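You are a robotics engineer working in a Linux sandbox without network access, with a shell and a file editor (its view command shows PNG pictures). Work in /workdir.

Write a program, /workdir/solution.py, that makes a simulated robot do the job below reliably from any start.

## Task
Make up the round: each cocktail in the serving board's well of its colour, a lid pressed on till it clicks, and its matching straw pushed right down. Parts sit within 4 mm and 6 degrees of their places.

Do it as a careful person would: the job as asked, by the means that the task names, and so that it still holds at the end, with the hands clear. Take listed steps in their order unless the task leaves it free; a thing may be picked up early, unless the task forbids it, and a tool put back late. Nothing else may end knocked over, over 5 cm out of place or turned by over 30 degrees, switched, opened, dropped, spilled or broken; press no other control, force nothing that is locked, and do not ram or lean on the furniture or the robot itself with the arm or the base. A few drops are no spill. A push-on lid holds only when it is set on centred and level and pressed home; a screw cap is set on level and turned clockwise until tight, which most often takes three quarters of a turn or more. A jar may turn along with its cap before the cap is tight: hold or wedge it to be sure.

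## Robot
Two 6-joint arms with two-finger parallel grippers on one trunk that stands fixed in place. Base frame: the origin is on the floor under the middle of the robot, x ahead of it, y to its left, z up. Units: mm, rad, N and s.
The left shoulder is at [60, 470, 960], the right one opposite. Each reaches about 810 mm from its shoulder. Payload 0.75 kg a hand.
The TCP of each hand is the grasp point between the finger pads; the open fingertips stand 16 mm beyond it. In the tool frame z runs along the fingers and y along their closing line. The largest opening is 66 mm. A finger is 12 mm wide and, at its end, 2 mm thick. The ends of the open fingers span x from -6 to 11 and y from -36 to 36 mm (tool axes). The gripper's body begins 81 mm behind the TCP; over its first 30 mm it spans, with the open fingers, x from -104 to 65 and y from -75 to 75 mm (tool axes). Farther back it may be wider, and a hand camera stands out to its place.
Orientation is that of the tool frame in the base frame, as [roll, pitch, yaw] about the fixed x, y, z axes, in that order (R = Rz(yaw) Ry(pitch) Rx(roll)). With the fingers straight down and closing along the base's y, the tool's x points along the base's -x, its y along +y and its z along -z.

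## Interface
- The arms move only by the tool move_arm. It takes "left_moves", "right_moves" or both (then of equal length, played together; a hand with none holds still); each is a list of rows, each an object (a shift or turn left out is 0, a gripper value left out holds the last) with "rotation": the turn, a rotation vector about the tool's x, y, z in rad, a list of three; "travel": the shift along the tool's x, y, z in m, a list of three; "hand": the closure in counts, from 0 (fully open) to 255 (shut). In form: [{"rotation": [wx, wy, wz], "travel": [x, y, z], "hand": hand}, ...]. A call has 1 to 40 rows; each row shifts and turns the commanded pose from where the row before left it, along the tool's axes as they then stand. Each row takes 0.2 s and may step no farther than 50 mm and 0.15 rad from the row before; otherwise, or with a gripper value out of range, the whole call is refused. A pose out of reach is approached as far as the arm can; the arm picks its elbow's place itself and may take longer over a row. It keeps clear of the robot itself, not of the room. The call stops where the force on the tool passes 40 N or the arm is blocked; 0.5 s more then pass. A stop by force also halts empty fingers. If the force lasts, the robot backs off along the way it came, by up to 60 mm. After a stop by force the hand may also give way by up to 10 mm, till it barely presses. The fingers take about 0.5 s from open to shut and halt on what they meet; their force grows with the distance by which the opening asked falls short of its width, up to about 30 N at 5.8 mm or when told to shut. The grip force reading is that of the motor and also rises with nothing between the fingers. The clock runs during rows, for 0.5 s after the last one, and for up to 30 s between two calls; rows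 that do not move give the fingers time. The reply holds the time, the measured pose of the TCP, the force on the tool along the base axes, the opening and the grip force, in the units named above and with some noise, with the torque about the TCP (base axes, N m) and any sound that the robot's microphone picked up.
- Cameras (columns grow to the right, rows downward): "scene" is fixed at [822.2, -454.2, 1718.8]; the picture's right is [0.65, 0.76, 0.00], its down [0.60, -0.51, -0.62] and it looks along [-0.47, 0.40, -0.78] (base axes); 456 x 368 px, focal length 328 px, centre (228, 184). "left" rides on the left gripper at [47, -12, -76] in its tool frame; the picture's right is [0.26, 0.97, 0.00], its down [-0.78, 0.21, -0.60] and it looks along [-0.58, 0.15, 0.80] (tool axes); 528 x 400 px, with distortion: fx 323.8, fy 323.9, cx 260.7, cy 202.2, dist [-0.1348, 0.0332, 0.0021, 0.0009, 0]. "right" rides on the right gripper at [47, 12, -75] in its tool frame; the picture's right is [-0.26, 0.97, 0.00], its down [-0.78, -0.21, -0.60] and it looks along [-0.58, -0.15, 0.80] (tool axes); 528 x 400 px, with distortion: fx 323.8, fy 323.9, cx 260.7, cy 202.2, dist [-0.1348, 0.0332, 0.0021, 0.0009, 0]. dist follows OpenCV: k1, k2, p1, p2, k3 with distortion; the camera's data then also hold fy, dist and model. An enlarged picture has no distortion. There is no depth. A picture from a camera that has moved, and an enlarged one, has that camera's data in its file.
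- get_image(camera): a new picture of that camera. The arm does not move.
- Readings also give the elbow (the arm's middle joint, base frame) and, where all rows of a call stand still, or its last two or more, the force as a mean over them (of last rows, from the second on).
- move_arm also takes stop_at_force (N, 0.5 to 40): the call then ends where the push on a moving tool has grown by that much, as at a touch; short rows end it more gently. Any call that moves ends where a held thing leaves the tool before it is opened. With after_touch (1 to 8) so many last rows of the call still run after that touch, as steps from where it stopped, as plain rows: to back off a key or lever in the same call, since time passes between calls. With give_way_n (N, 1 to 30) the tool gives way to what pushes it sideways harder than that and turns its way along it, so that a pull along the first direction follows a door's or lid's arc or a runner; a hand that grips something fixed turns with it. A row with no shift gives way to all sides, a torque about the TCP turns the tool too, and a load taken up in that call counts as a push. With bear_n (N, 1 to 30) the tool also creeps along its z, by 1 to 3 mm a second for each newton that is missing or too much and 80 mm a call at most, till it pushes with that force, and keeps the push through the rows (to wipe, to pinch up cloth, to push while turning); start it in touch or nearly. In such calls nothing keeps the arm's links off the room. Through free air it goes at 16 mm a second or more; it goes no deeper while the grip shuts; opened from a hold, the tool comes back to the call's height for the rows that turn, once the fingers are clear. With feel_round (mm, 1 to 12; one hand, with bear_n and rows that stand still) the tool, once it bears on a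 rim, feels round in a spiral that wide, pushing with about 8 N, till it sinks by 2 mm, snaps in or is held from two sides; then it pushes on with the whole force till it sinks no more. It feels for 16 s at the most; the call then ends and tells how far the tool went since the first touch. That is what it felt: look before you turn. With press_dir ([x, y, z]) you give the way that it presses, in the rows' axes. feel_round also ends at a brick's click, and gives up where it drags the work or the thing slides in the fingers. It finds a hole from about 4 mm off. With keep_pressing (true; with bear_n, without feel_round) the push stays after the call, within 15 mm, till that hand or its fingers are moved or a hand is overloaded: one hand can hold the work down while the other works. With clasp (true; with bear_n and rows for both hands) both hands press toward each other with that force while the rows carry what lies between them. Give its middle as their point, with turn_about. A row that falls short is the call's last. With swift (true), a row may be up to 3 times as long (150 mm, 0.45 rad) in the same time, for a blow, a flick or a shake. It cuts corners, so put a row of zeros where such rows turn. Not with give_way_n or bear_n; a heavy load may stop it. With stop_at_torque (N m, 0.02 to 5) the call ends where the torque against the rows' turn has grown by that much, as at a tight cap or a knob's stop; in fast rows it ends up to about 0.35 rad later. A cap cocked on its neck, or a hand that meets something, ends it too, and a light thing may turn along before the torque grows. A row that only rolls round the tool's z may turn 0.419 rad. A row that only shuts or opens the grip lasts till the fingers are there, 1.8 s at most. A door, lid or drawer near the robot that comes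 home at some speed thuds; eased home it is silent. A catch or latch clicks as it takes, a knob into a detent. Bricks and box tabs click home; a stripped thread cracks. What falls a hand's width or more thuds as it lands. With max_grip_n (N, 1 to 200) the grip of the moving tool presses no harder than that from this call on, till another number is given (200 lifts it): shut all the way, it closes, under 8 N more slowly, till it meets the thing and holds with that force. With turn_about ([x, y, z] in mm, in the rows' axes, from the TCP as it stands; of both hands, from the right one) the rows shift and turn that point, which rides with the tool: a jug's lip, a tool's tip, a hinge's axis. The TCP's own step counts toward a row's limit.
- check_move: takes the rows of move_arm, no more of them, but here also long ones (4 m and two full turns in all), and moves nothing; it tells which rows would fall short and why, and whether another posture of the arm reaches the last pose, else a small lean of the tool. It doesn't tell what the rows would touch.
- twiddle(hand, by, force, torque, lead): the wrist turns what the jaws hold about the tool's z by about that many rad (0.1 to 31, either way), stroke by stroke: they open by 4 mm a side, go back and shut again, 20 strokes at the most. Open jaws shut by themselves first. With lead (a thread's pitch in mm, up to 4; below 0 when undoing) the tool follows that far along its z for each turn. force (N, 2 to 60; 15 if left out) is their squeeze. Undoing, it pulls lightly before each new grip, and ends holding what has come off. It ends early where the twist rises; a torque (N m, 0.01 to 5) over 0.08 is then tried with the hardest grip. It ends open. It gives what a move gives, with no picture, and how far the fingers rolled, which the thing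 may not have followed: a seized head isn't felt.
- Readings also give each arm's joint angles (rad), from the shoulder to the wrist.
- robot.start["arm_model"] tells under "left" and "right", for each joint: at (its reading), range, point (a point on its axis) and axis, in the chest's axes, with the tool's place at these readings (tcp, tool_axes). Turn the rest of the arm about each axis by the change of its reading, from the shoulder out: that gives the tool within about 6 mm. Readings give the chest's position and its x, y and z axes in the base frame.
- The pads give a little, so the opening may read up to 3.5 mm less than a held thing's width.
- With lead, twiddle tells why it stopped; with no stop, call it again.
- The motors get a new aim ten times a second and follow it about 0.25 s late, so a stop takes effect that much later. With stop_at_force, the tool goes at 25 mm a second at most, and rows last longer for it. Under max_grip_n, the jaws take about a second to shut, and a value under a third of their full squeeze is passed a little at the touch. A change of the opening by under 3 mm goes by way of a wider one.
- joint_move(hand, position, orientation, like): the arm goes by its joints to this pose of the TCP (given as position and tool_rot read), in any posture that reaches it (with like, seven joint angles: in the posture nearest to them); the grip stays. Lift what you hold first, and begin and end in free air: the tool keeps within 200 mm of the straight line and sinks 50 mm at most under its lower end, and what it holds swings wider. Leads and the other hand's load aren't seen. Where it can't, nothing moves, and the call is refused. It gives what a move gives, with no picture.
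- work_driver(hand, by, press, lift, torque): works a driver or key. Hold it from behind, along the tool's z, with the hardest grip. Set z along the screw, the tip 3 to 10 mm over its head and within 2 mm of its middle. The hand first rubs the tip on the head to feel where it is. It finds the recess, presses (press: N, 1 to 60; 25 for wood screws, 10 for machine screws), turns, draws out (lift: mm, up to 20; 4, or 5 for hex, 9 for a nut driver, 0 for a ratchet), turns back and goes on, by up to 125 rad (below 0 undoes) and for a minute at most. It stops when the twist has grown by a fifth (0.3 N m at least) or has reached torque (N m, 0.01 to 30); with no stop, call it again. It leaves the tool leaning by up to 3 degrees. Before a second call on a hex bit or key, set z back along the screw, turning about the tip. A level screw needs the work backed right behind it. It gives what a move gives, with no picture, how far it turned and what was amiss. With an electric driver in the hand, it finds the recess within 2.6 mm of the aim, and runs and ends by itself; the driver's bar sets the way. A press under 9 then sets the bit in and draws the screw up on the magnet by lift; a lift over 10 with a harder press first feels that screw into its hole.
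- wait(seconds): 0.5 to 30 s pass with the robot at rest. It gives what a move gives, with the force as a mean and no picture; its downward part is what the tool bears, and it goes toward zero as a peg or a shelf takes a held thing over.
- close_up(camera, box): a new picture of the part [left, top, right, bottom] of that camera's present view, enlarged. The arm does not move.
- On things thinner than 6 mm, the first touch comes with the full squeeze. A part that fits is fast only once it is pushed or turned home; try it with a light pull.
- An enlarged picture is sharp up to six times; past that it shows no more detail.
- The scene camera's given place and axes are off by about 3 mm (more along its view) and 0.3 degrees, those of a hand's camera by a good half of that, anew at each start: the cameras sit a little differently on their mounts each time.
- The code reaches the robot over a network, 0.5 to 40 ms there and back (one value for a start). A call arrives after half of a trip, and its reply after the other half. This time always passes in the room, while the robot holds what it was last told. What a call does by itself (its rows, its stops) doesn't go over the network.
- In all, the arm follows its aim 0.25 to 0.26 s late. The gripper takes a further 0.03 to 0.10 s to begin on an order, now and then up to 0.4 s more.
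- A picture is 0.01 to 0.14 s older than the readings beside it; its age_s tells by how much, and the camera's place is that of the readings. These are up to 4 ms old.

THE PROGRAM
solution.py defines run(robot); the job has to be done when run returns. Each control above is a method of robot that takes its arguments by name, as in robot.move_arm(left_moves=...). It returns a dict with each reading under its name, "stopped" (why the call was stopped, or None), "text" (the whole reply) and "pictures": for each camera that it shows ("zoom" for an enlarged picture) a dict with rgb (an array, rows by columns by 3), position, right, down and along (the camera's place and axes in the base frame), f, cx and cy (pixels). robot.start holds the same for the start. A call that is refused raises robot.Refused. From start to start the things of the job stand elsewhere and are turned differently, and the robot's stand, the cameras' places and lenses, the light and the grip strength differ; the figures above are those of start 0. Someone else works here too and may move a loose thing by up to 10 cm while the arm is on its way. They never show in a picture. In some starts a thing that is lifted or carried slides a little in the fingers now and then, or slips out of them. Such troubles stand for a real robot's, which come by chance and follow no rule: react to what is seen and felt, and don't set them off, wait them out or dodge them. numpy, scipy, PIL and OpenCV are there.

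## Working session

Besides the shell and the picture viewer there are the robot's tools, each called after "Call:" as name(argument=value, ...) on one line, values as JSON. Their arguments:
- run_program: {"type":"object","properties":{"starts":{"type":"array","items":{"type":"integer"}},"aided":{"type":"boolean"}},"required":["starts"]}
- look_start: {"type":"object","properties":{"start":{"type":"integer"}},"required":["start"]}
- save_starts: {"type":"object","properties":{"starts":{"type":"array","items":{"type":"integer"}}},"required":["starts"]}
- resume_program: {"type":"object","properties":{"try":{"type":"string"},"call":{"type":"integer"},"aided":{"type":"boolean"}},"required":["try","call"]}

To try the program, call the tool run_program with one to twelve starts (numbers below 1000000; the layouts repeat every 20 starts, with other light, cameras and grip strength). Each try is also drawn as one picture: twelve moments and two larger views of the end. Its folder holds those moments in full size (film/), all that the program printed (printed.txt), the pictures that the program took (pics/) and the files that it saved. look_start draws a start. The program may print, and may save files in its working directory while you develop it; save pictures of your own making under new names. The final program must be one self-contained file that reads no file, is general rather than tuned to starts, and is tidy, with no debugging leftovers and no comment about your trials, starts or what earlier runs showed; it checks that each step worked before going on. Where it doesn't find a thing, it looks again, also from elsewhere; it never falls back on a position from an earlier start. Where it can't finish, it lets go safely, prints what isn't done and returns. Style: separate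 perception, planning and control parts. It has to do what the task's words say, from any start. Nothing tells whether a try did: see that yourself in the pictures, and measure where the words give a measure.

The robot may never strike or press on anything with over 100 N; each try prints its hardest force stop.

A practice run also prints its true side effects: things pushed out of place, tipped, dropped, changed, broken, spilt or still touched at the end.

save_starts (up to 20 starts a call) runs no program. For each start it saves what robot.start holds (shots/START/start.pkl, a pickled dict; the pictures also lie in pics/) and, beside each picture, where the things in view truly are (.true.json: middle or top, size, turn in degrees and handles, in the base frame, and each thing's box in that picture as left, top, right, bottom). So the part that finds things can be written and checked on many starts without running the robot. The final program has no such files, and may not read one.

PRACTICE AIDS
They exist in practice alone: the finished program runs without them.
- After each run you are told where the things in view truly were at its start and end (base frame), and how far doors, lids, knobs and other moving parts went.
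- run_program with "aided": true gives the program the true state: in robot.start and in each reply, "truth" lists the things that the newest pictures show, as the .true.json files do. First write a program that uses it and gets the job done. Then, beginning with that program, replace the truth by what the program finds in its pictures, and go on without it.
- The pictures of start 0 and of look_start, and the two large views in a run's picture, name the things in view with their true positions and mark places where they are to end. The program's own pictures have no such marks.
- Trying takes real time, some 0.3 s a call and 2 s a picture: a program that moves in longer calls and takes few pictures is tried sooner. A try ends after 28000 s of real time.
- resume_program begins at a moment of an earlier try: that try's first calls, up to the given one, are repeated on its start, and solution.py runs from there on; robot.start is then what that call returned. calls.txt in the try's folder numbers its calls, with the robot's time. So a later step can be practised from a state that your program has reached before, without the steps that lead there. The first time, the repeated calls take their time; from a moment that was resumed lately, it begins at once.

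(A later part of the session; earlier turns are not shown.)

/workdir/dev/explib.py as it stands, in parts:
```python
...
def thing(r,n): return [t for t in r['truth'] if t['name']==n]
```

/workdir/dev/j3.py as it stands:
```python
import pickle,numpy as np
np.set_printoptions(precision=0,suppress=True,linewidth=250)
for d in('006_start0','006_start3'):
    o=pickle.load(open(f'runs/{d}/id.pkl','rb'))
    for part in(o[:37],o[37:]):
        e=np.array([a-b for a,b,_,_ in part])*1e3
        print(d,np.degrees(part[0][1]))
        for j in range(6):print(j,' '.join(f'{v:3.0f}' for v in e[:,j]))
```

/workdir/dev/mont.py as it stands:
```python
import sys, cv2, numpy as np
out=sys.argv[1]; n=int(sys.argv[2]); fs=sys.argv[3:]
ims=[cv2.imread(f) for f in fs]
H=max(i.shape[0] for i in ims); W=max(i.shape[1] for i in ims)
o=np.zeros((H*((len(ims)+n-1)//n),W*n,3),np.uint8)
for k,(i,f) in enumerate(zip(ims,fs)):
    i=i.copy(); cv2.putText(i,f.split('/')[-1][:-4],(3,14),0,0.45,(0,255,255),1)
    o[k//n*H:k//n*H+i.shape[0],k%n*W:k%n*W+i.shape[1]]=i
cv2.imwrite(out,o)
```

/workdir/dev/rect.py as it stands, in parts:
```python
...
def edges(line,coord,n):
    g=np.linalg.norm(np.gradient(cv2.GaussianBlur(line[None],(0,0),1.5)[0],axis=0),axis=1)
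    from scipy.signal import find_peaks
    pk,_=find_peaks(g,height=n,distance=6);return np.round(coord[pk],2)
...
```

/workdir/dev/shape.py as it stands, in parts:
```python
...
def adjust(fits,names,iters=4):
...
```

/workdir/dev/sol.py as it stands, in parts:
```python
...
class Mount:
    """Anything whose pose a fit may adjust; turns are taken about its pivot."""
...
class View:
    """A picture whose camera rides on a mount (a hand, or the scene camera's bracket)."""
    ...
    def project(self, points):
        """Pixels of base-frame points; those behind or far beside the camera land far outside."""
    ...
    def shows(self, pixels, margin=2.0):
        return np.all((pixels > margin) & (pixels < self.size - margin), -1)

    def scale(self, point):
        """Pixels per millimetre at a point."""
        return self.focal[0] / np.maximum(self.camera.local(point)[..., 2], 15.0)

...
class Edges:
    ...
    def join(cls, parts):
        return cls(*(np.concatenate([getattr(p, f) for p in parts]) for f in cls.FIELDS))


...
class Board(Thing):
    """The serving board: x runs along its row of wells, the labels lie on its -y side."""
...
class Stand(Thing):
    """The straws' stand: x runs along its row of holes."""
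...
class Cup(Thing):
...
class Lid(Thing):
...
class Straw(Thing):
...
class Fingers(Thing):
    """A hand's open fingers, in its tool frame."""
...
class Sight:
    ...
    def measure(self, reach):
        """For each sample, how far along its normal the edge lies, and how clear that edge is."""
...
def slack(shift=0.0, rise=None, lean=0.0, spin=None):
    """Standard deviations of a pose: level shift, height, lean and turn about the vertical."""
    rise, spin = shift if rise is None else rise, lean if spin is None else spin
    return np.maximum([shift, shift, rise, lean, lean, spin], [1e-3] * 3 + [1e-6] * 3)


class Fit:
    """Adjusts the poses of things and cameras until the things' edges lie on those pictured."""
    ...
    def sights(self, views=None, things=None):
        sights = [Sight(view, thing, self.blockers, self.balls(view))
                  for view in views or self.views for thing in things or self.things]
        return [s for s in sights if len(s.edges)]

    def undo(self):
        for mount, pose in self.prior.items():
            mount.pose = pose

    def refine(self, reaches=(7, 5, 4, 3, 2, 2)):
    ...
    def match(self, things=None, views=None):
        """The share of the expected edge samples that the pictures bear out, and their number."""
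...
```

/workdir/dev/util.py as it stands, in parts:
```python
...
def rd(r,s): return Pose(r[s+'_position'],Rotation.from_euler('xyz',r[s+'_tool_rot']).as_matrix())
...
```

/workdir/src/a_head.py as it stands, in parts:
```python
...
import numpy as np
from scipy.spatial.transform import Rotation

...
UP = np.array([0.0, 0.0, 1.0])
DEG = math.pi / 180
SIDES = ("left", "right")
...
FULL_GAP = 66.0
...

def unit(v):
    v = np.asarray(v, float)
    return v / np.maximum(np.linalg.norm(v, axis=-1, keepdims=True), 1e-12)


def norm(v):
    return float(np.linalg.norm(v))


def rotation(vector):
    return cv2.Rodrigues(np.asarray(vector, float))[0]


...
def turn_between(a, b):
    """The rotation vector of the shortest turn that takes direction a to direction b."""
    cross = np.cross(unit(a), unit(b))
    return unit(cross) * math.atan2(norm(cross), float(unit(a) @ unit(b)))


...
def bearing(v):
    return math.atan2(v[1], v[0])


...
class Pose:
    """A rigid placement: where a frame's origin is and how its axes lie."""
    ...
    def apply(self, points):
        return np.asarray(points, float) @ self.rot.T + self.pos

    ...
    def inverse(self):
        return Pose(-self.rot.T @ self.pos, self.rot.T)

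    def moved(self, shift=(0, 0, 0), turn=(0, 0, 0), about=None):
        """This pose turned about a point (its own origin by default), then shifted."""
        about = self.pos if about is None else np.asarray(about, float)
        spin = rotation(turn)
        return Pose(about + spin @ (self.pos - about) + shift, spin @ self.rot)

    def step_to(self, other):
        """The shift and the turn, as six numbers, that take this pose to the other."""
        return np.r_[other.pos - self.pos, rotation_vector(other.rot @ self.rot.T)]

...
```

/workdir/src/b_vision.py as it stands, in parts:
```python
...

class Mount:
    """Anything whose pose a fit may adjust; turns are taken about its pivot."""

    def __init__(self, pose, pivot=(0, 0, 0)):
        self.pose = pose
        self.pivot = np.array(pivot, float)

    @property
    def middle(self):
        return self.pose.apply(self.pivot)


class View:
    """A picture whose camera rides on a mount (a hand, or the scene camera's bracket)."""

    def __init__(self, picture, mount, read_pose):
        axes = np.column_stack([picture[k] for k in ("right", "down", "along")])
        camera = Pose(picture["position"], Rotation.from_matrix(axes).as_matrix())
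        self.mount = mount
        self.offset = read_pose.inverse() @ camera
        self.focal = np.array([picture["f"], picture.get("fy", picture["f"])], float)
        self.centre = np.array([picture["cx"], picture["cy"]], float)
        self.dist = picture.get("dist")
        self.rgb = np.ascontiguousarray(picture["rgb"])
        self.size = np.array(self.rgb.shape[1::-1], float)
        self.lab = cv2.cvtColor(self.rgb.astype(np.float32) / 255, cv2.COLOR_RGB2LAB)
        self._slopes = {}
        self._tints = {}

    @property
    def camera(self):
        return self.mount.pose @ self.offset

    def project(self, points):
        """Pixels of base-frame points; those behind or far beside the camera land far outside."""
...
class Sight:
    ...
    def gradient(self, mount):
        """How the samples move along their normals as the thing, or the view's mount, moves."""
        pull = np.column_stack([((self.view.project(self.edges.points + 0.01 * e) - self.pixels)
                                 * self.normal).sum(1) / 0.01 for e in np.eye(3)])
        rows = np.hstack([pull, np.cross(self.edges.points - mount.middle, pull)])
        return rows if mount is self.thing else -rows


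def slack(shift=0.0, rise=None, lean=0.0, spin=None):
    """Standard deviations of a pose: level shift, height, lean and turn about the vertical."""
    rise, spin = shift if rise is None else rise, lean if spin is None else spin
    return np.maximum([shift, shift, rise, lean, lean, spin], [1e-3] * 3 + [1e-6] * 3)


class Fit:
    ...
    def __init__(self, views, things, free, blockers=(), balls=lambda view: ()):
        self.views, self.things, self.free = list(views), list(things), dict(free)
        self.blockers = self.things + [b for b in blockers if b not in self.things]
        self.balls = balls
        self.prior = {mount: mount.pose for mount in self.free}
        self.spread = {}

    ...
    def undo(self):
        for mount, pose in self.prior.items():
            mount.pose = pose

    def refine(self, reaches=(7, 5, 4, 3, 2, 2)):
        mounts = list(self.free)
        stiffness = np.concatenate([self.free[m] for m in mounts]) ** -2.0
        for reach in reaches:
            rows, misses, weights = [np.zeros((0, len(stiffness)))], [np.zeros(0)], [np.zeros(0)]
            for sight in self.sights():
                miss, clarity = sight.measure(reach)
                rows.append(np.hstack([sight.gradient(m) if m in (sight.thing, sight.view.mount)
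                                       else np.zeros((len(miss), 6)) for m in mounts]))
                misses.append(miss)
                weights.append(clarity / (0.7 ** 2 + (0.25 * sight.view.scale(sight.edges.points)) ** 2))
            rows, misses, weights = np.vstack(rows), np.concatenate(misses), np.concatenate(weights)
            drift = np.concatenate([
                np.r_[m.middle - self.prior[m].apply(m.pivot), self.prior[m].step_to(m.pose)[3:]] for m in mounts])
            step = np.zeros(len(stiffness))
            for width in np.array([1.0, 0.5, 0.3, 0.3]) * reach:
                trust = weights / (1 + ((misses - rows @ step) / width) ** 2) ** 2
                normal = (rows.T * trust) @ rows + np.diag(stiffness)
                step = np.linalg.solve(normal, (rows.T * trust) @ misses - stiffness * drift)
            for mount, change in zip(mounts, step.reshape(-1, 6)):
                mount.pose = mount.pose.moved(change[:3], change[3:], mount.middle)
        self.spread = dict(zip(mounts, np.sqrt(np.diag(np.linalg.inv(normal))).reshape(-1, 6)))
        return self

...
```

```bash
cd /workdir; python - <<'E'
import re
s=open('src/b_vision.py').read()
a=s.index('class Mount:');b=s.index('class View:')
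s=s[:a]+'''class Mount:
    """Anything whose pose a fit may adjust. It may ride on another; it turns about its pivot."""

    def __init__(self, pose, pivot=(0, 0, 0)):
        self.carrier = None
        self.seat = pose
        self.pivot = np.array(pivot, float)

    @property
    def pose(self):
        return self.placed(self.seat)

    @pose.setter
    def pose(self, pose):
        self.seat = self.carrier.pose.inverse() @ pose if self.carrier else pose

    @property
    def middle(self):
        return self.pose.apply(self.pivot)

    def placed(self, seat):
        return self.carrier.pose @ seat if self.carrier else seat

    def ride(self, carrier):
        """From now on it moves with that carrier, or stands by itself if that is None."""
        pose = self.pose
        self.carrier = carrier
        self.pose = pose

    def rides_on(self, mount):
        return mount is self or (self.carrier is not None and self.carrier.rides_on(mount))


'''+s[b:]
s=s.replace('''        """How the samples move along their normals as the thing, or the view's mount, moves."""
        pull''','''        """How the samples move along their normals as a mount shifts and turns."""
        sign = int(self.thing.rides_on(mount)) - int(self.view.mount.rides_on(mount))
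        if not sign:
            return np.zeros((len(self.edges), 6))
        pull''').replace('''        rows = np.hstack([pull, np.cross(self.edges.points - mount.middle, pull)])
        return rows if mount is self.thing else -rows''','''        return sign * np.hstack([pull, np.cross(self.edges.points - mount.middle, pull)])''')
s=s.replace('''    """Standard deviations of a pose: level shift, height, lean and turn about the vertical."""''','''    """A pose's covariance from the spreads of its level shift, height, lean and turn about the vertical."""''')
s=s.replace('''    return np.maximum([shift, shift, rise, lean, lean, spin], [1e-3] * 3 + [1e-6] * 3)''','''    return np.diag(np.maximum([shift, shift, rise, lean, lean, spin], [1e-3] * 3 + [1e-5] * 3) ** 2)''')
s=s.replace('''        self.prior = {mount: mount.pose for mount in self.free}
        self.spread = {}''','''        self.prior = {mount: mount.seat for mount in self.free}
        self.doubt = dict(self.free)''')
s=s.replace('''        for mount, pose in self.prior.items():
            mount.pose = pose
''','''        for mount, seat in self.prior.items():
            mount.seat = seat

    def drift(self, mount):
        """How far the fit has shifted and turned a mount on its carrier."""
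        before = mount.placed(self.prior[mount])
        return np.r_[mount.middle - before.apply(mount.pivot), before.step_to(mount.pose)[3:]]
''')
s=s.replace('''        stiffness = np.concatenate([self.free[m] for m in mounts]) ** -2.0''','''        stiffness = block_diag(*(np.linalg.inv(self.free[m]) for m in mounts))''')
s=s.replace('''                rows.append(np.hstack([sight.gradient(m) if m in (sight.thing, sight.view.mount)
                                       else np.zeros((len(miss), 6)) for m in mounts]))''','''                rows.append(np.hstack([sight.gradient(m) for m in mounts]))''')
s=s.replace('''            drift = np.concatenate([
                np.r_[m.middle - self.prior[m].apply(m.pivot), self.prior[m].step_to(m.pose)[3:]] for m in mounts])''','''            drift = np.concatenate([self.drift(m) for m in mounts])''')
s=s.replace('np.diag(stiffness)','stiffness').replace('stiffness * drift','stiffness @ drift')
s=s.replace('''        self.spread = dict(zip(mounts, np.sqrt(np.diag(np.linalg.inv(normal))).reshape(-1, 6)))''','''        doubt = np.linalg.inv(normal)
        self.doubt = {m: doubt[6 * i:6 * i + 6, 6 * i:6 * i + 6] for i, m in enumerate(mounts)}''')
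open('src/b_vision.py','w').write(s)
h=open('src/a_head.py').read()
h=h.replace('from scipy.spatial','from scipy.linalg import block_diag\nfrom scipy.spatial')
h=h.rstrip()+'''

    def toward(self, other, share):
        step = self.step_to(other) * share
        return self.moved(step[:3], step[3:])


def skew(v):
    return np.cross(np.eye(3), v)


def hand_axes(azimuth, tilt):
    """Tool axes whose fingers point down, raised by the tilt toward the azimuth, and close level."""
    return rotation(UP * azimuth) @ rotation([0, math.pi - tilt, 0])


class Linkage:
    """The geometry of an arm: waist, shoulder, elbow, and a wrist that rolls, bends and rolls."""

    AXES = np.eye(3)[[2, 1, 1, 2, 1, 2]]

    def __init__(self, start, side):
        model = start["arm_model"][side]
        shoulder, elbow, wrist = np.array(model["point"])[[1, 3, 5]]
        chest = Pose(start["chest position"], Rotation.from_matrix(np.transpose(start["chest axes"])).as_matrix())
        self.base = chest @ Pose(shoulder)
        self.upper, self.fore, self.hand = norm(elbow - shoulder), norm(wrist - elbow), norm(model["tcp"] - wrist)
        self.limits = np.delete(model["range"], 2, 0)
        crank = turn_between(UP, elbow - shoulder) @ model["axis"][1] - model["at"][1]
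        self.limits[1:3] += [[crank], [-crank]]

    def frames(self, joints):
        """The frame at the far end of each joint's link; the last is the tool's."""
        frames = [self.base]
        for axis, angle, length in zip(self.AXES, joints, (0, self.upper, self.fore, 0, self.hand, 0)):
            turn = rotation(axis * angle)
            frames.append(frames[-1] @ Pose(turn[:, 2] * length, turn))
        return frames[1:]

    def tool(self, joints):
        return self.frames(joints)[-1]

    def jacobian(self, joints):
        frames = self.frames(joints)
        axes = np.array([frame.rot @ axis for frame, axis in zip(frames, self.AXES)])
        pivots = np.array([frame.pos for frame in [self.base] + frames[:-1]])
        return np.hstack([np.cross(axes, frames[-1].pos - pivots), axes]).T

    def spare_reach(self, pose):
        return self.upper + self.fore - norm(pose.pos - self.hand * pose.axis - self.base.pos)

    def joints(self, pose):
        """The joint angles for a tool pose, with the elbow up and the wrist bent forward."""
        local = self.base.inverse() @ pose
        wrist = local.pos - self.hand * local.axis
        elbow = math.acos(np.clip((wrist @ wrist - self.upper ** 2 - self.fore ** 2)
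                                  / (2 * self.upper * self.fore), -1, 1))
        shoulder = (math.atan2(norm(wrist[:2]), wrist[2])
                    - math.atan2(self.fore * math.sin(elbow), self.upper + self.fore * math.cos(elbow)))
        rest = (rotation(UP * bearing(wrist)) @ rotation([0, shoulder + elbow, 0])).T @ local.rot
        return np.array([bearing(wrist), shoulder, elbow, bearing(rest[:, 2]),
                         math.acos(np.clip(rest[2, 2], -1, 1)), math.atan2(rest[2, 1], -rest[2, 0])])
'''
open('src/a_head.py','w').write(h+'\n')
E
cat dev/build.sh; dev/build.sh; cd dev; python - <<'E'
from util import *
np.set_printoptions(precision=3)
L=pickle.load(open('../runs/005_start0/log.pkl','rb'))
for s in SIDES:
    k=Linkage(L['start'],s);print(k.upper,k.fore,k.hand,np.degrees(k.limits).round().tolist())
    for e in [e for e in L['log'] if e['kind']=='move' and e['side']==s][:30:8]:
        r=e['r'];p=rd(r,s);q=k.joints(p)
        print(q-np.delete(r[s+'_joint angles'],2),np.abs(k.tool(q).step_to(p)).max(), np.abs(k.tool(q).step_to(k.tool(q+1e-4))/1e-4-k.jacobian(q).sum(1)).max())
print(hand_axes(.3,.5)-rotation([0,0,.3])@rotation([0,-.5,0])@np.diag([-1,1,-1]), skew([1,2,3])@[0,1,0],np.cross([1,2,3],[0,1,0]))
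E
cd ..; python dev/cal2.py | head -6
```

```text
#!/bin/bash
cd /workdir; cat src/[a-z]_*.py > dev/sol.py
305.8188025612552 299.98508296247 199.72333363931216 [[-175.0, 175.0], [-93.0, 81.0], [-9.0, 167.0], [-175.0, 175.0], [-105.0, 126.0], [-175.0, 175.0]]
[-0.171  0.196 -0.196 -0.001  0.001 -0.168] 2.2737367544323206e-13 0.08821442044501282
[-1.438  0.197 -0.197 -0.305  0.001  1.062] 2.2737367544323206e-13 0.12015922169541682
[-1.748  0.195 -0.197  0.256  0.    -0.418] 2.2737367544323206e-13 0.11365050390003262
[-1.751  0.196 -0.196  0.254 -0.002 -0.403] 1.5631940186722204e-13 0.11326722978969883
305.899525988518 299.9912998738464 199.7312944933768 [[-175.0, 175.0], [-93.0, 81.0], [-9.0, 167.0], [-175.0, 175.0], [-105.0, 126.0], [-175.0, 175.0]]
[ 0.001  0.188 -0.18  -0.    -0.009  0.001] 2.2737367544323206e-13 0.09877695089517147
[ 0.001  0.195 -0.195 -0.001 -0.002  0.002] 1.7053025658242404e-13 0.13084705712370237
[-0.     0.196 -0.196 -0.     0.     0.002] 5.684341886080802e-14 0.13006988544634623
[ 0.001  0.197 -0.197 -0.003  0.     0.003] 1.7053025658242404e-13 0.13115927894557444
[[ 0.  0.  0.]
 [ 0.  0.  0.]
 [-0.  0.  0.]] [-3.  0.  1.] [-3  0  1]
left off rms [2.31 0.59 0.68] [0.12 0.34 0.11] off [-0.22 -0.42  0.8   1.31 -1.84  0.2 ] flex [ 0. -0.  0.  0. -0. -0.] cam [0. 0. 0.] [-0. -0.  0.]
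left off+flex rms [2.06 0.42 0.63] [0.11 0.4  0.12] off [-0.21 -0.32 -0.74  1.31 -1.53  0.21] flex [  0.    -0.47   7.63  -1.74 -23.1   -0.05] cam [0. 0. 0.] [-0. -0.  0.]
left off+flex+cam rms [1.48 0.5  0.54] [0.15 0.21 0.07] off [ 0.04 -1.51 -0.02  1.33 -1.38  0.88] flex [0.   1.25 3.64 3.17 6.98 0.03] cam [2.94 0.98 4.13] [-0.57 -0.14 -0.  ]
right off rms [1.92 0.39 0.91] [0.11 0.3  0.13] off [ 0.24  0.02  0.44 -0.48 -1.34 -0.2 ] flex [ 0. -0. -0. -0. -0.  0.] cam [ 0. -0.  0.] [ 0. -0. -0.]
right off+flex rms [1.73 0.41 0.9 ] [0.05 0.38 0.13] off [ 0.24  0.2   0.63 -0.45 -1.12 -0.2 ] flex [  0.    -0.62  -0.2  -12.4  -18.44   0.02] cam [ 0. -0.  0.] [ 0. -0. -0.]
right off+flex+cam rms [1.1  0.78 0.7 ] [0.13 0.21 0.06] off [ 0.56 -0.88  0.61 -0.45 -0.88  0.32] flex [ 0.    0.93 -0.85  1.92 12.21 -0.  ] cam [ 2.5  -2.31  3.54] [ 0.45 -0.34  0.  ]
```

```bash
cd /workdir; cat > src/c_hand.py <<'E'

def hand_balls(gap):
    """Balls (x, y, z, radius) that fill a hand, in its tool frame."""
    balls = []
    for z, low, high, thick in FINGER_SLICES:
        for x in np.linspace(low + thick / 2, high - thick / 2, 3):
            balls += [(x, side * (gap + thick) / 2, z, 0.6 * thick) for side in (-1, 1)]
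    balls += [(0, y, -88, 24) for y in range(-54, 55, 18)]
    balls += [(x, y, -92, 20) for x in (25, 48) for y in (-20, 0, 20)]
    balls += [(x, y, -106, 18) for x in (-35, -65, -93) for y in (-9, 9)]
    balls += [(0, 0, z, 42) for z in (-125, -160, -200)]
    return np.array(balls, float)


def placed_balls(balls, pose):
    return np.column_stack([pose.apply(balls[:, :3]), balls[:, 3]])


class Hand(Mount):
    """Where a hand truly is: its reading, mended by a Kalman filter that the pictures feed.

    The filter's state holds six numbers each for: the joints' offsets, their give under the
    arm's weight, a shift of the base, a shift of the tool, and a rest that holds only nearby.
    """

    LOCAL = slack(1.3, lean=0.3 * DEG)

    def __init__(self, start, side):
        super().__init__(Pose((0, 0, 0)))
        self.side = side
        self.linkage = Linkage(start, side)
        self.state = np.zeros(30)
        self.covariance = block_diag(
            np.diag(np.square([1.0, 1.0, 1.2, 2.0, 2.5, 2.0]) * DEG ** 2),
            np.diag(np.square([0.01, 0.5, 0.5, 0.7, 0.7, 0.1]) * DEG ** 2),
            slack(4.0, 2.0, 0.2 * DEG), slack(2.0, lean=0.3 * DEG), self.LOCAL)
        self.read = self.gap = None
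        self.note(start)

    def note(self, reply):
        """Takes over the readings of a reply."""
        turn = Rotation.from_euler("xyz", reply[self.side + "_tool_rot"]).as_matrix()
        read = Pose(reply[self.side + "_position"], turn)
        step = (self.read or read).step_to(read)
        kept = math.exp(-norm(step[:3]) / 300 - norm(step[3:]) / 1.5)
        fade = np.r_[np.ones(24), np.full(6, kept)]
        self.state *= fade
        self.covariance *= np.outer(fade, fade)
        self.covariance[24:, 24:] += (1 - kept ** 2) * self.LOCAL
        self.read, self.gap = read, reply[self.side + "_finger_gap"]
        self.pose = self.mended(read)

    def influence(self, read):
        """How the state shifts and turns the tool at a reading."""
        jacobian = self.linkage.jacobian(self.linkage.joints(read))
        weight = (jacobian[2] - 100 * np.cross(jacobian[3:].T, read.axis)[:, 2]) / [1, 400, 300, 70, 70, 70]
        base = np.eye(6)
        base[:3, 3:] = -skew(read.pos - self.linkage.base.pos)
        return np.hstack([jacobian, jacobian * weight, base, block_diag(read.rot, read.rot), np.eye(6)])

    def mended(self, read):
        error = self.influence(read) @ self.state
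        return read.moved(error[:3], error[3:])

    def reading_at(self, pose):
        """What the readings will be when the tool truly has this pose."""
        read = pose
        for _ in range(3):
            error = self.influence(read) @ self.state
            read = pose.moved(-error[:3], -error[3:])
        return read

    @property
    def doubt(self):
        influence = self.influence(self.read)
        return influence @ self.covariance @ influence.T + slack(0.25, lean=0.05 * DEG)

    def learn(self, doubt):
        """Takes over the pose that a fit has given the hand, with the doubt left by that fit."""
        influence, before = self.influence(self.read), self.doubt
        gain = self.covariance @ influence.T @ np.linalg.inv(before)
        self.state += gain @ (self.read.step_to(self.pose) - influence @ self.state)
        self.covariance -= gain @ (before - doubt) @ gain.T
        self.pose = self.mended(self.read)

    def arm_balls(self, pose, gap):
        """Balls that fill the whole arm with its tool at a pose."""
        frames = self.linkage.frames(self.linkage.joints(pose))
        shoulder, elbow, wrist = (frame.pos for frame in frames[:3])
        links = np.vstack([np.linspace(shoulder, elbow, 8), np.linspace(elbow, wrist, 8)])
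        return np.vstack([placed_balls(hand_balls(gap), pose), np.column_stack([links, np.full(16, 45.0)])])

    @property
    def balls(self):
        return self.arm_balls(self.pose, self.gap)


class Cameras:
    """Takes the pictures, and fits the things and the hands to them."""

    def __init__(self, robot, hands):
        self.robot, self.hands = robot, hands
        pictures = robot.start["pictures"]
        self.bracket = Mount(Pose((0, 0, 0)), pictures["scene"]["position"])
        self.mending = {side: self.seat_of(pictures[side], hand) for side, hand in hands.items()}
        self.whole = {name: self.view_of(name, picture) for name, picture in pictures.items()}

    @staticmethod
    def seat_of(picture, hand):
        """How a hand's camera sits off its given place, from the fingers that it shows."""
        view = View(picture, Mount(Pose((0, 0, 0))), hand.read)
        view.mount.pivot = view.offset.pos
        fit = Fit([view], [Fingers(Pose((0, 0, 0)))], {view.mount: slack(1.2, lean=0.15 * DEG)})
        if fit.refine((22, 18, 14, 12, 9, 6, 4, 3)).match()[0] < 0.4:
            fit.undo()
        return view.mount.pose

    def view_of(self, name, picture):
        if name == "scene":
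            return View(picture, self.bracket, Pose((0, 0, 0)))
        view = View(picture, self.hands[name], self.hands[name].read)
        view.offset = self.mending[name] @ view.offset
        return view

    def take(self, name):
        return self.view_of(name, self.robot.get_image(camera=name)["pictures"][name])

    def enlarge(self, name, centre, radius):
        """A new picture of what lies within a radius of a point, as large as it can be had."""
        whole = self.whole[name]
        half = whole.size / 2 * np.clip(2 * radius * whole.scale(centre) / whole.size[1], 1 / 6, 1)
        middle = np.clip(whole.project(centre), half, whole.size - half)
        box = np.clip([middle - half, middle + half], 0, whole.size).ravel()
        return self.view_of(name, self.robot.close_up(camera=name, box=box.tolist())["pictures"]["zoom"])

    def screens(self, view):
        """The balls of the arms that may hide things in a view."""
        balls = np.vstack([hand.balls for hand in self.hands.values()])
        if view.mount in self.hands.values():
            local = view.mount.pose.local(balls[:, :3])
            balls = balls[(local[:, 2] > -65) | (np.linalg.norm(local, axis=1) > 215)]
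        return balls
E
python - <<'E'
h=open('/workdir/src/a_head.py').read()
h=h.replace('''

def unit(v)''','''# Cuts across a finger: z, the least and the greatest x, and its thickness.
FINGER_SLICES = ((14, -3, 9, 3), (10, -4, 10, 5), (4, -6, 11, 7), (-3, -8, 13, 10), (-12, -12, 15, 13),
                 (-24, -16, 18, 17), (-39, -20, 21, 21), (-57, -26, 26, 24))


def unit(v)''',1)
open('/workdir/src/a_head.py','w').write(h)
E
cat > src/g_control.py <<'E'

# ======================================================================================
# Control: moving soft arms exactly
# ======================================================================================


class Trouble(Exception):
    """A step that did not work."""


class Arm:
    """Drives one arm. All goals are true poses; the joints' sag and friction are made up for."""

    # For each joint: how far it hangs behind its aim, how far the aim must lead before it
    # moves (the shoulder's at full stretch), and how far it gives for each N mm.
    SAG = np.array([0.0, 0.0, 12.0, 0.0, -24.0, 0.0]) * 1e-3
    PLAY = np.array([2.2, 18.0, 5.0, 3.0, 4.3, 2.5]) * 1e-3
    GIVE = np.array([23.0, 3.8, 4.4, 60.0, 25.0, 60.0]) * 1e-6

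    def __init__(self, robot, hands, side):
        self.robot, self.hands, self.side = robot, hands, side
        self.hand = hands[side]
        self.linkage = self.hand.linkage
        self.lead = np.zeros(6)
        self.closure = 0
        self.reply = robot.start

    def __str__(self):
        return self.side + " arm"

    @property
    def force(self):
        return np.array(self.reply.get(self.side + "_mean force") or self.reply[self.side + "_ft_force"])

    def play(self, joints):
        stretch = (math.sin(joints[1]) + math.sin(joints[1] + joints[2])) / 2
        return self.PLAY * [1, max(stretch, 0.3), 1, 1, 1, 1]

    def aim(self, joints, lead, push=0.0):
        """The command that holds the joints at these angles and pushes down with that force."""
        play = self.play(joints)
        strain = self.GIVE * -push * self.linkage.jacobian(joints)[2]
        return self.linkage.tool(joints + self.SAG + play * (lead - [0, 1, 0, 0, 0, 0]) + strain)

    def send(self, aims, **options):
        """Plays the commands that follow the first one; tells whether all of them ran."""
        rows = []
        for here, there in zip(aims, aims[1:]):
            step = here.step_to(there)
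            parts = math.ceil(max(norm(step[:3]) / 48, norm(step[3:]) / 0.14, 1e-9))
            for part in range(parts):
                axes = here.toward(there, part / parts).rot
                rows.append({"travel": (step[:3] @ axes / parts / 1000).tolist(),
                             "rotation": (step[3:] @ axes / parts).tolist(), "hand": self.closure})
        for first in range(0, len(rows), 40):
            self.reply = self.robot.move_arm(**{self.side + "_moves": rows[first:first + 40]}, **options)
            for hand in self.hands.values():
                hand.note(self.reply)
            if self.reply["stopped"]:
                return False
        return True

    def move(self, *goals, pace=32.0, **options):
        """Goes straight from goal to goal, easing in and out; tells whether nothing stopped it."""
        here = self.hand.read
        joints = self.linkage.joints(here)
        aims = [self.aim(joints, self.lead)]
        for goal in goals:
            there = self.hand.reading_at(goal)
            step = here.step_to(there)
            count = math.ceil(1.5 * max(norm(step[:3]) / pace, norm(step[3:]) / 0.1, 0.7))
            for share in np.arange(1, count + 1) / count:
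                last, joints = joints, self.linkage.joints(here.toward(there, share ** 2 * (3 - 2 * share)))
                self.lead = np.clip(self.lead + (joints - last) / 0.0006, -1, 1)
                aims.append(self.aim(joints, self.lead))
            here = there
        return self.send(aims, **options)

    def settle(self, goal, level=0.5, height=1.5, turn=0.6 * DEG, tries=6):
        """Creeps up to a nearby goal until the tool is within the given bounds of it."""
        for _ in range(tries):
            miss = self.hand.pose.step_to(goal)
            good = np.array([norm(miss[:2]) < level, abs(miss[2]) < height, norm(miss[3:]) < turn])
            if good.all():
                return True
            miss *= np.repeat([1, not good[1], not good[2]], [2, 1, 3])
            self.move(self.hand.pose.moved(miss[:3], miss[3:]))
        return False

    def open_to(self, gap, **options):
        """Sets the fingers to an opening; 0 grips what lies between them."""
        self.closure = round(255 * (1 - min(gap, FULL_GAP) / FULL_GAP))
        self.send([self.hand.read] * 4, **options)
E
cat > dev/probe1.py <<'E'

import pickle
LOG=[]
def true_things(T):
    out=[]
    for t in T:
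        n=t['name']
        if 'size' not in t: continue
        p=Pose(np.array(t['centre'])-[0,0,t['size'][2]/2],rotation([0,0,t['yaw']*DEG]))
        if n=='serving board': out.append(Board(p,('teal','yellow','red','purple')))
        elif n=='straw stand': out.append(Stand(p))
        elif n=='cup lid': out.append(Lid(p))
        elif n.endswith('cocktail'): out.append(Cup(p,n.split()[0]))
        elif n.endswith(' straw'): out.append(Straw(p,n.split()[0]))
    return out
def draw(fit,view,k=2,things=None,balls=None):
    im=cv2.resize(view.rgb,None,fx=k,fy=k,interpolation=cv2.INTER_CUBIC)
    for s in fit.sights([view],things):
        m,c=s.measure(3)
        for p,a,b in zip(s.pixels,m,c):
            cv2.circle(im,tuple(int(v*16) for v in p*k-.5),int(16*max(1,k*.6)),(0,255,0) if abs(a)<1.2 and b>.3 else (255,0,255),-1,cv2.LINE_AA,4)
    if balls is not None:
        for b in balls:
            p=view.project(b[:3])
            if view.shows(p,-50):cv2.circle(im,tuple(int(v) for v in p*k),int(b[3]*view.scale(b[:3])*k),(255,255,0),1,cv2.LINE_AA)
    return im
def save(name,im): cv2.imwrite(name+'.png',im[...,::-1])
np.set_printoptions(precision=1,suppress=True,linewidth=200)
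E
cat > dev/p1.py <<'E'
def run(robot):
    hands={s:Hand(robot.start,s) for s in SIDES};cams=Cameras(robot,hands);arms={s:Arm(robot,hands,s) for s in SIDES}
    T=true_things(robot.start['truth']);board=[t for t in T if isinstance(t,Board)][0]
    def pose(a,p,tilt,daz=0): return Pose(p,hand_axes(bearing(np.array(p)-a.linkage.base.pos)+daz,tilt))
    n=0
    def look(a,aim=False):
        nonlocal n
        h=a.hand;v=cams.take(a.side);d=np.sqrt(np.diag(h.doubt))
        f=Fit([v],T,{h:h.doubt},balls=cams.screens)
        if aim:f.aim(v,50,np.arange(-6,7,2)*DEG);f.refine((12,9))
        f.refine();dr=f.drift(h)
        print(a.side,'look',dr[:3],dr[3:]/DEG,'sig',d[:3],d[3:]/DEG,'match',np.round(f.match(),2),'err',h.read.step_to(h.pose)*[1,1,1,57,57,57])
        if n%3==0: save(f'l{n}',draw(f,v,1,balls=cams.screens(v)))
        h.learn(f.doubt[h]);n+=1
    L,R=arms['left'],arms['right']
    L.move(pose(L,[300,450,1100],.3))
    b=board.pose.pos
    for a,sg in((R,-1),(L,1)):
        for k,(p,t,daz) in enumerate([(b+[-60,sg*80,190],.2,0),(b+[-70,sg*20,140],.6,0),([380,sg*280,1040],.1,0),([400,sg*300,1020],.5,.4*-sg),(b+[-50,-sg*60,130],.75,0)]):
            g=pose(a,p,t,daz);a.move(g);look(a,k==0)
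            e=[]
            for i in range(5):
                m=a.hand.pose.step_to(g);e.append(m[:3].round(1).tolist())
                if a.settle(g,tries=1):break
            print('   ',e)
        a.move(pose(a,[330,sg*330,1100],.3))
    R.move(pose(R,b+[-40,-40,200],.6));L.move(Pose(b+[-40,300,170],hand_axes(-math.pi/2,.7)))
    for k,gap in enumerate((66,40,20,0)):
        R.open_to(gap);print(gap,R.closure,R.hand.gap,R.reply['right_grip_force'])
        if k%3==0:
          for name in('scene','left'):
            v=cams.enlarge(name,R.hand.pose.apply([0,0,-70]),130);save(f'h{k}{name}',draw(Fit([v],[],{}),v,1,things=[board],balls=R.hand.balls))
E
dev/build.sh; cat dev/sol.py dev/probe1.py dev/p1.py > solution.py; python -c "import solution"
```

```text
(no output)
```

Call:
run_program(starts=[0], aided=true)

```text
start 0: the program ran to its end; ended at 92 s after 65 calls; force stops 0; side effects: none; picture: runs/007_start0/film.png
truly, at the start (base frame, mm): serving board middle [468.0, 7.0, 864.0], turned -87.0 degrees; teal cocktail middle [503.0, -254.0, 889.0], turned 7.0 degrees; teal straw middle [468.0, 488.0, 926.0], turned -53.0 degrees; yellow cocktail middle [378.0, -346.0, 889.0], turned -48.0 degrees; yellow straw middle [413.0, 447.0, 926.0], turned -53.0 degrees; red cocktail middle [514.0, -364.0, 889.0], turned -159.0 degrees; red straw middle [495.0, 508.0, 926.0], turned -53.0 degrees; purple cocktail middle [396.0, -241.0, 889.0], turned 33.0 degrees; purple straw middle [441.0, 467.0, 926.0], turned -53.0 degrees; cup lid middle [372.0, 238.0, 862.0], turned -78.0 degrees; cup lid middle [388.0, 361.0, 862.0], turned -96.0 degrees; cup lid middle [525.0, 235.0, 862.0], turned 84.0 degrees; cup lid middle [529.0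, 330.0, 862.0], turned 104.0 degrees; straw stand middle [454.0, 478.0, 870.0], turned 37.0 degrees; jigger middle [640.0, 220.0, 894.0], turned -90.0 degrees; sponge middle [640.0, 380.0, 866.0]
truly, at the end (base frame, mm): serving board middle [468.0, 7.0, 864.0], turned -87.0 degrees; teal cocktail middle [503.0, -254.0, 889.0], turned 7.0 degrees; teal straw middle [468.0, 488.0, 926.0], turned -53.0 degrees; yellow cocktail middle [378.0, -346.0, 889.0], turned -48.0 degrees; yellow straw middle [413.0, 447.0, 926.0], turned -53.0 degrees; red cocktail middle [514.0, -364.0, 889.0], turned -159.0 degrees; red straw middle [495.0, 508.0, 926.0], turned -53.0 degrees; purple cocktail middle [396.0, -241.0, 889.0], turned 33.0 degrees; purple straw middle [441.0, 467.0, 926.0], turned -53.0 degrees; cup lid middle [372.0, 238.0, 862.0], turned -78.0 degrees; cup lid middle [388.0, 361.0, 862.0], turned -96.0 degrees; cup lid middle [525.0, 235.0, 862.0], turned 84.0 degrees; cup lid middle [529.0, 330.0, 862.0], turned 104.0 degrees; straw stand middle [454.0, 478.0, 870.0], turned 37.0 degrees; plastic cup middle [615.0, -10.0, 887.0], turned 30.0 degrees; jigger middle [640.0, 220.0, 894.0], turned -90.0 degrees
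right look [-1.6  1.8  0.4] [ 0.2 -0.5 -0.1] sig [11.7 11.5 13.9] [2.7 2.6 2.3] match [  0.9 325. ] err [-1.6  1.8  0.4  0.2 -0.5 -0.1]
    [[1.8, -1.2, 3.5], [0.3, 0.2, 0.6]]
right look [ 0.2 -0.5 -0.2] [-0.1 -0.1  0. ] sig [2.  2.1 1.7] [0.4 0.4 0.4] match [  0.9 517. ] err [-1.9  1.4  0.7  0.2 -0.5  0. ]
    [[-0.5, 1.4, -2.2], [-0.2, 0.4, 0.9]]
right look [-0.3  1.3 -0.1] [ 0.  -0.4 -0. ] sig [2.4 1.8 2.5] [0.4 0.4 0.4] match [  0.8 417. ] err [-1.2  2.4 -0.1  0.  -1.  -0.1]
    [[0.5, -1.8, -1.6], [-0.3, -0.2, -2.0], [0.4, -0.1, 0.8]]
right look [ 0.2 -0.2  1. ] [-0.1 -0.2 -0. ] sig [1.5 1.7 1.5] [0.4 0.3 0.3] match [  0.9 399. ] err [-1.4  1.2  0.8 -0.2 -1.  -0.2]
    [[-0.2, 2.8, -1.1], [-0.4, 0.9, -0.7], [0.1, -0.3, -0.6]]
right look [-0.1 -0.5 -0.6] [0.1 0.1 0.2] sig [1.9 1.6 2.1] [0.4 0.4 0.3] match [  0.9 539. ] err [-2.3  1.4  0.3  0.3 -0.4  0.2]
    [[4.0, -1.1, 7.2], [-0.8, -0.9, -2.5], [-0.9, -0.4, -2.2], [0.6, 0.5, 2.2], [0.5, 0.8, 2.2]]
left look [-2.4 -2.   1.8] [-2.   0.7  1.1] sig [11.7 11.5 13.7] [2.7 2.6 2.3] match [  1. 276.] err [-2.4 -2.   1.8 -2.   0.7  1.1]
    [[3.8, 2.1, 3.0], [0.2, 0.8, -0.7], [-1.0, 0.3, -2.4], [-1.0, 0.5, -0.3], [0.4, -0.3, -0.1]]
left look [-0.2 -0.5  0.9] [ 0.2 -0.3  0.1] sig [2.  2.  1.7] [0.4 0.4 0.4] match [  0.9 327. ] err [-1.5 -1.1  3.5 -1.9  0.8  1.5]
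    [[1.7, -1.0, -2.1], [1.9, 1.3, 0.5], [-0.5, -0.6, 1.2], [-1.0, -0.9, 1.8], [1.3, -1.6, 2.9]]
left look [0.3 0.1 0.9] [-0.1 -0.   0. ] sig [2.3 1.8 2.4] [0.4 0.4 0.4] match [  0.9 454. ] err [-1.8 -2.8  1.9 -2.  -0.1  1.3]
    [[-2.3, 1.1, -2.9], [0.4, -1.1, 1.1], [-0.4, 1.0, -0.3], [-0.2, 0.9, -0.5], [0.6, 0.3, -0.5]]
left look [-0.3  0.4  0.3] [ 0.2 -0.1  0.1] sig [1.6 1.6 1.5] [0.4 0.4 0.3] match [  0.9 362. ] err [-0.4 -0.8  4.2 -1.8 -0.3  1.8]
    [[1.3, -1.4, -0.1], [-0.2, -1.5, -1.3], [-0.1, -0.4, -0.5]]
left look [-0.5 -0.   0.3] [0.1 0.1 0.1] sig [1.9 1.6 2.1] [0.4 0.4 0.3] match [  0.9 379. ] err [-0.9 -0.1  4.4 -1.8  1.1  1.5]
    [[3.5, -0.5, 5.0], [0.6, 1.3, 0.3], [0.7, 2.6, -3.2], [0.9, -2.4, 2.3], [0.1, 0.3, -0.0]]
66 0 65.9 0.0
40 100 40.0 0.1
20 178 20.2 0.1
0 255 0.0 23.5
```

```bash
cd /workdir; P=runs/007_start0; python dev/mont.py view/a.png 3 $P/h0scene.png $P/h0left.png $P/h3left.png $P/h3scene.png $P/l3.png $P/l9.png
```

```text
(no output)
```

View /workdir/view/a.png

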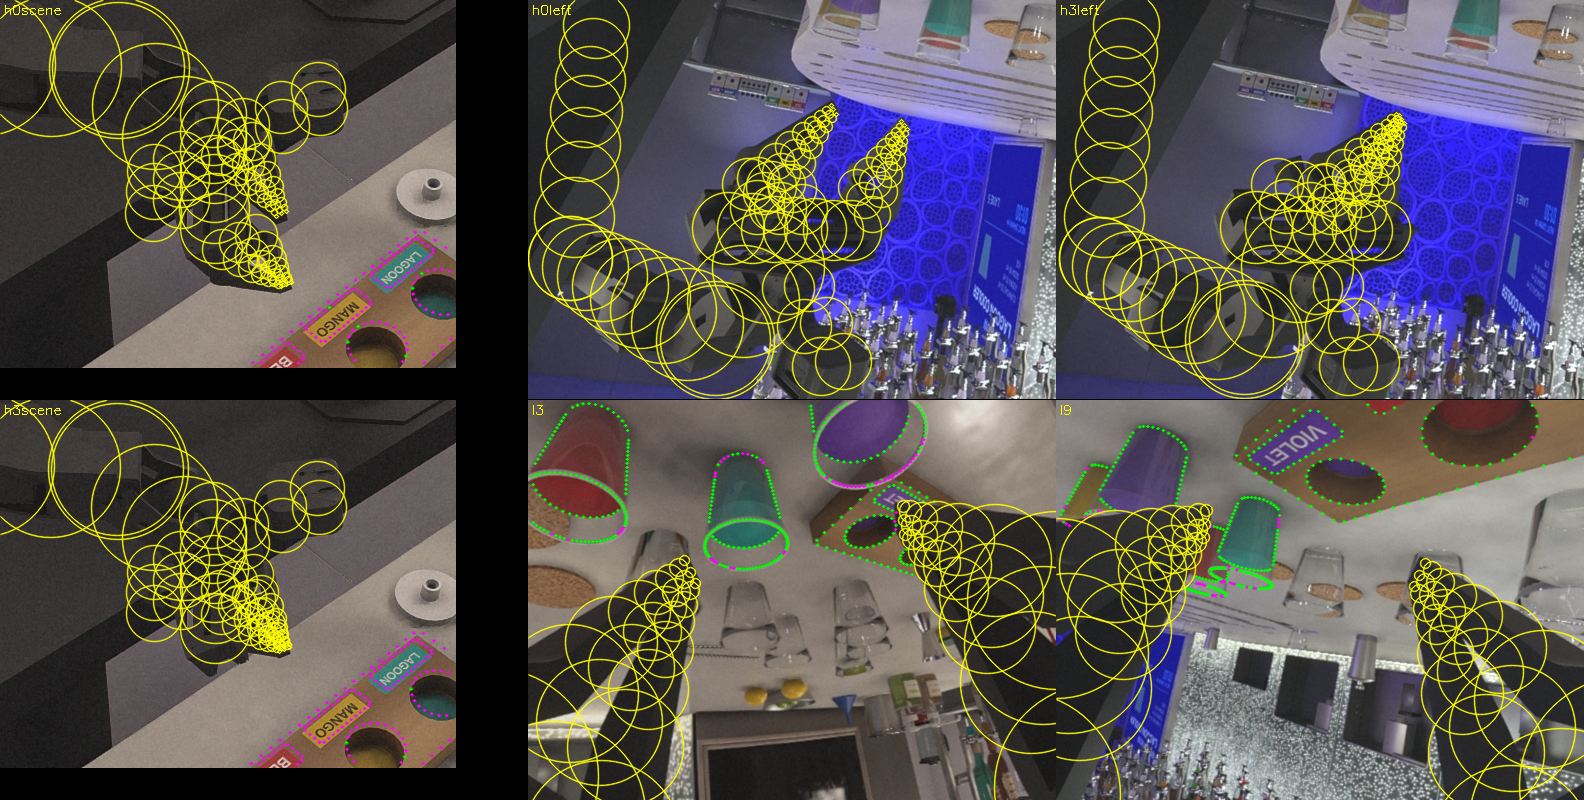

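```bash
cd /workdir; python dev/j3.py | head -14
cat > dev/p2.py <<'E'
def run(robot):
    hands={s:Hand(robot.start,s) for s in SIDES};arms={s:Arm(robot,hands,s) for s in SIDES}
    def pose(a,p,tilt,daz=0): return Pose(p,hand_axes(bearing(np.array(p)-a.linkage.base.pos)+daz,tilt))
    L,R=arms['left'],arms['right'];out=[]
    L.move(pose(L,[300,450,1100],.3));k=R.linkage
    rng=np.random.default_rng(0)
    for p,t in(([380,-250,1020],.5),([470,50,1000],.6)):
        R.move(pose(R,p,t));q0=k.joints(R.hand.read);cur=np.zeros(6)
        base=k.joints(R.aim(q0,R.lead));W=R.play(q0)
        def go(seq,tag):
            nonlocal cur
            R.send([k.tool(base+x) for x in [cur]+seq]);cur=seq[-1]
            out.append((tag,cur.copy(),k.joints(R.hand.read)-base))
        for i in range(14):
            go(list(np.linspace(cur,cur+(.002 if i<9 else 0),2))[1:],'slow')
        for i in range(16):
            x=rng.normal(0,.006,6)
            go([x+W*1.5*(1-j/12)*(-1)**j for j in range(13)],'dith1')
        for i in range(16):
            x=rng.normal(0,.006,6)
            go([x+W*1.5*(1-(j//2)/9)*(-1)**(j//2) for j in range(19)],'dith2')
        for i in range(16):
            x=rng.normal(0,.004,6);s=rng.choice([-1,1],6)
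            go([x-s*W*1.5]*2+[x+s*W*u for u in np.linspace(-1.5,1,7)[1:]],'one'+''.join('+' if v>0 else '-' for v in s))
    pickle.dump(out,open('id.pkl','wb'))
E
cat dev/sol.py dev/probe1.py dev/p2.py > solution.py
```

```text
006_start0 [ 28. -10. 103.   0.  71.  -0.]
0   8   7   7   2   7   4   8   4  10   4   2   2   0  -1   2   0   1   2   3   1   2  -3  -1   5   5   8   8   6   5   8   5   7   3   5   5   2   2
1  -8  -4   1   0  -0   1   0   0   2  -4  -7 -13 -18 -21 -22 -24 -21 -22 -21 -21 -23 -22 -23 -16 -12  -6  -2  -3  -2  -1   1   1   2 -22 -21  -1  -2
2  18  19  21  23  24  23  23  24  23  19  12   9   6  15  10  17  16  12  12  12  15  12  13  18  23  25  24  25  26  26  24  23  20  12  12  27  25
3   0  -2  -1   3  -1   3  -1   3  -4  -5  -5  -4  -5  -3  -6  -7  -6  -8  -7  -6  -9  -6  -3  -1   1  -4  -4  -1   2  -0   0  -2   1 -12 -13   3  -1
4 -18 -18 -19 -19 -21 -20 -21 -19 -19 -26 -24 -26 -26 -32 -25 -29 -28 -28 -31 -30 -33 -27 -29 -22 -21 -18 -15 -18 -20 -20 -18 -18 -18 -31 -30 -18 -19
5   9   9  10   7  10   8  12   9  14   9   6   3   1  -2   9   8   8   9   9   6   8   2   5  13  11  17  18  15  15  18  15  10   6  10  10   5   6
006_start0 [ 51.  36.  61.  10.  36. -13.]
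0   1   4   3   0  -0   4   1   3   0  -4  -3  -2  -5  -4  -1  -2  -2  -3  -3  -1  -2  -4  -0   3   2   2   0   1  -2  -1   1   2  -1  -1  -2  -1  -0
1  -2  -3  -1   3   1  -3  -1  -1   1  -5 -10 -16 -20 -26 -31 -36 -34 -29 -30 -30 -33 -36 -39 -33 -25 -20 -16 -11  -5  -2   0  -1  -0 -36 -35   5   5
2  12  15  19   8  11  16  11  10  13   7   8   5   3   9   9   6   3  -0  -3  -0  -1   9  10  15   5   6  11  16  16  21  15  15  15   7   6   2   1
3   7  -7  -1   6   3  -0  -0   3   8   2   1  -1   7   4  -3  -2  -0  -4  -1  -6   1   6  -8  -2   3   0   0   4   9  13   8   3   8  -9   1   5   3
4 -20 -21 -20 -17 -15 -23 -17 -14 -18 -20 -27 -30 -22 -29 -31 -26 -29 -21 -24 -22 -25 -24 -30 -24 -14 -11 -15 -22 -15 -16 -16 -25 -22 -26 -23  -9  -8
5  -0   8   5   0   1  10   9   7  -2  -1   0  -3  -5  -4   2   1   0   3   1  11   3  -4   6   8   6   6   3   2  -4  -7  -4   6   2   1  -4  -0   2
```

Call:
run_program(starts=[0], aided=true)

```text
start 0: the program ran to its end; ended at 337 s after 127 calls; force stops 0; side effects: none; picture: runs/008_start0/film.png
truly, at the start (base frame, mm): serving board middle [468.0, 7.0, 864.0], turned -87.0 degrees; teal cocktail middle [503.0, -254.0, 889.0], turned 7.0 degrees; teal straw middle [468.0, 488.0, 926.0], turned -53.0 degrees; yellow cocktail middle [378.0, -346.0, 889.0], turned -48.0 degrees; yellow straw middle [413.0, 447.0, 926.0], turned -53.0 degrees; red cocktail middle [514.0, -364.0, 889.0], turned -159.0 degrees; red straw middle [495.0, 508.0, 926.0], turned -53.0 degrees; purple cocktail middle [396.0, -241.0, 889.0], turned 33.0 degrees; purple straw middle [441.0, 467.0, 926.0], turned -53.0 degrees; cup lid middle [372.0, 238.0, 862.0], turned -78.0 degrees; cup lid middle [388.0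, 361.0, 862.0], turned -96.0 degrees; cup lid middle [525.0, 235.0, 862.0], turned 84.0 degrees; cup lid middle [529.0, 330.0, 862.0], turned 104.0 degrees; straw stand middle [454.0, 478.0, 870.0], turned 37.0 degrees; jigger middle [640.0, 220.0, 894.0], turned -90.0 degrees; sponge middle [640.0, 380.0, 866.0]
truly, at the end (base frame, mm): serving board middle [468.0, 7.0, 864.0], turned -87.0 degrees; teal cocktail middle [503.0, -254.0, 889.0], turned 7.0 degrees; teal straw middle [468.0, 488.0, 926.0], turned -53.0 degrees; yellow cocktail middle [378.0, -346.0, 889.0], turned -48.0 degrees; yellow straw middle [413.0, 447.0, 926.0], turned -53.0 degrees; red cocktail middle [514.0, -364.0, 889.0], turned -159.0 degrees; red straw middle [495.0, 508.0, 926.0], turned -53.0 degrees; purple cocktail middle [396.0, -241.0, 889.0], turned 33.0 degrees; purple straw middle [441.0, 467.0, 926.0], turned -53.0 degrees; cup lid middle [372.0, 238.0, 862.0], turned -78.0 degrees; cup lid middle [388.0, 361.0, 862.0], turned -96.0 degrees; cup lid middle [525.0, 235.0, 862.0], turned 84.0 degrees; cup lid middle [529.0, 330.0, 862.0], turned 104.0 degrees; plastic cup middle [615.0, -10.0, 887.0], turned 30.0 degrees; plastic cup middle [670.0, 70.0, 887.0], turned -10.0 degrees; jigger middle [640.0, 220.0, 894.0], turned -90.0 degrees
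```

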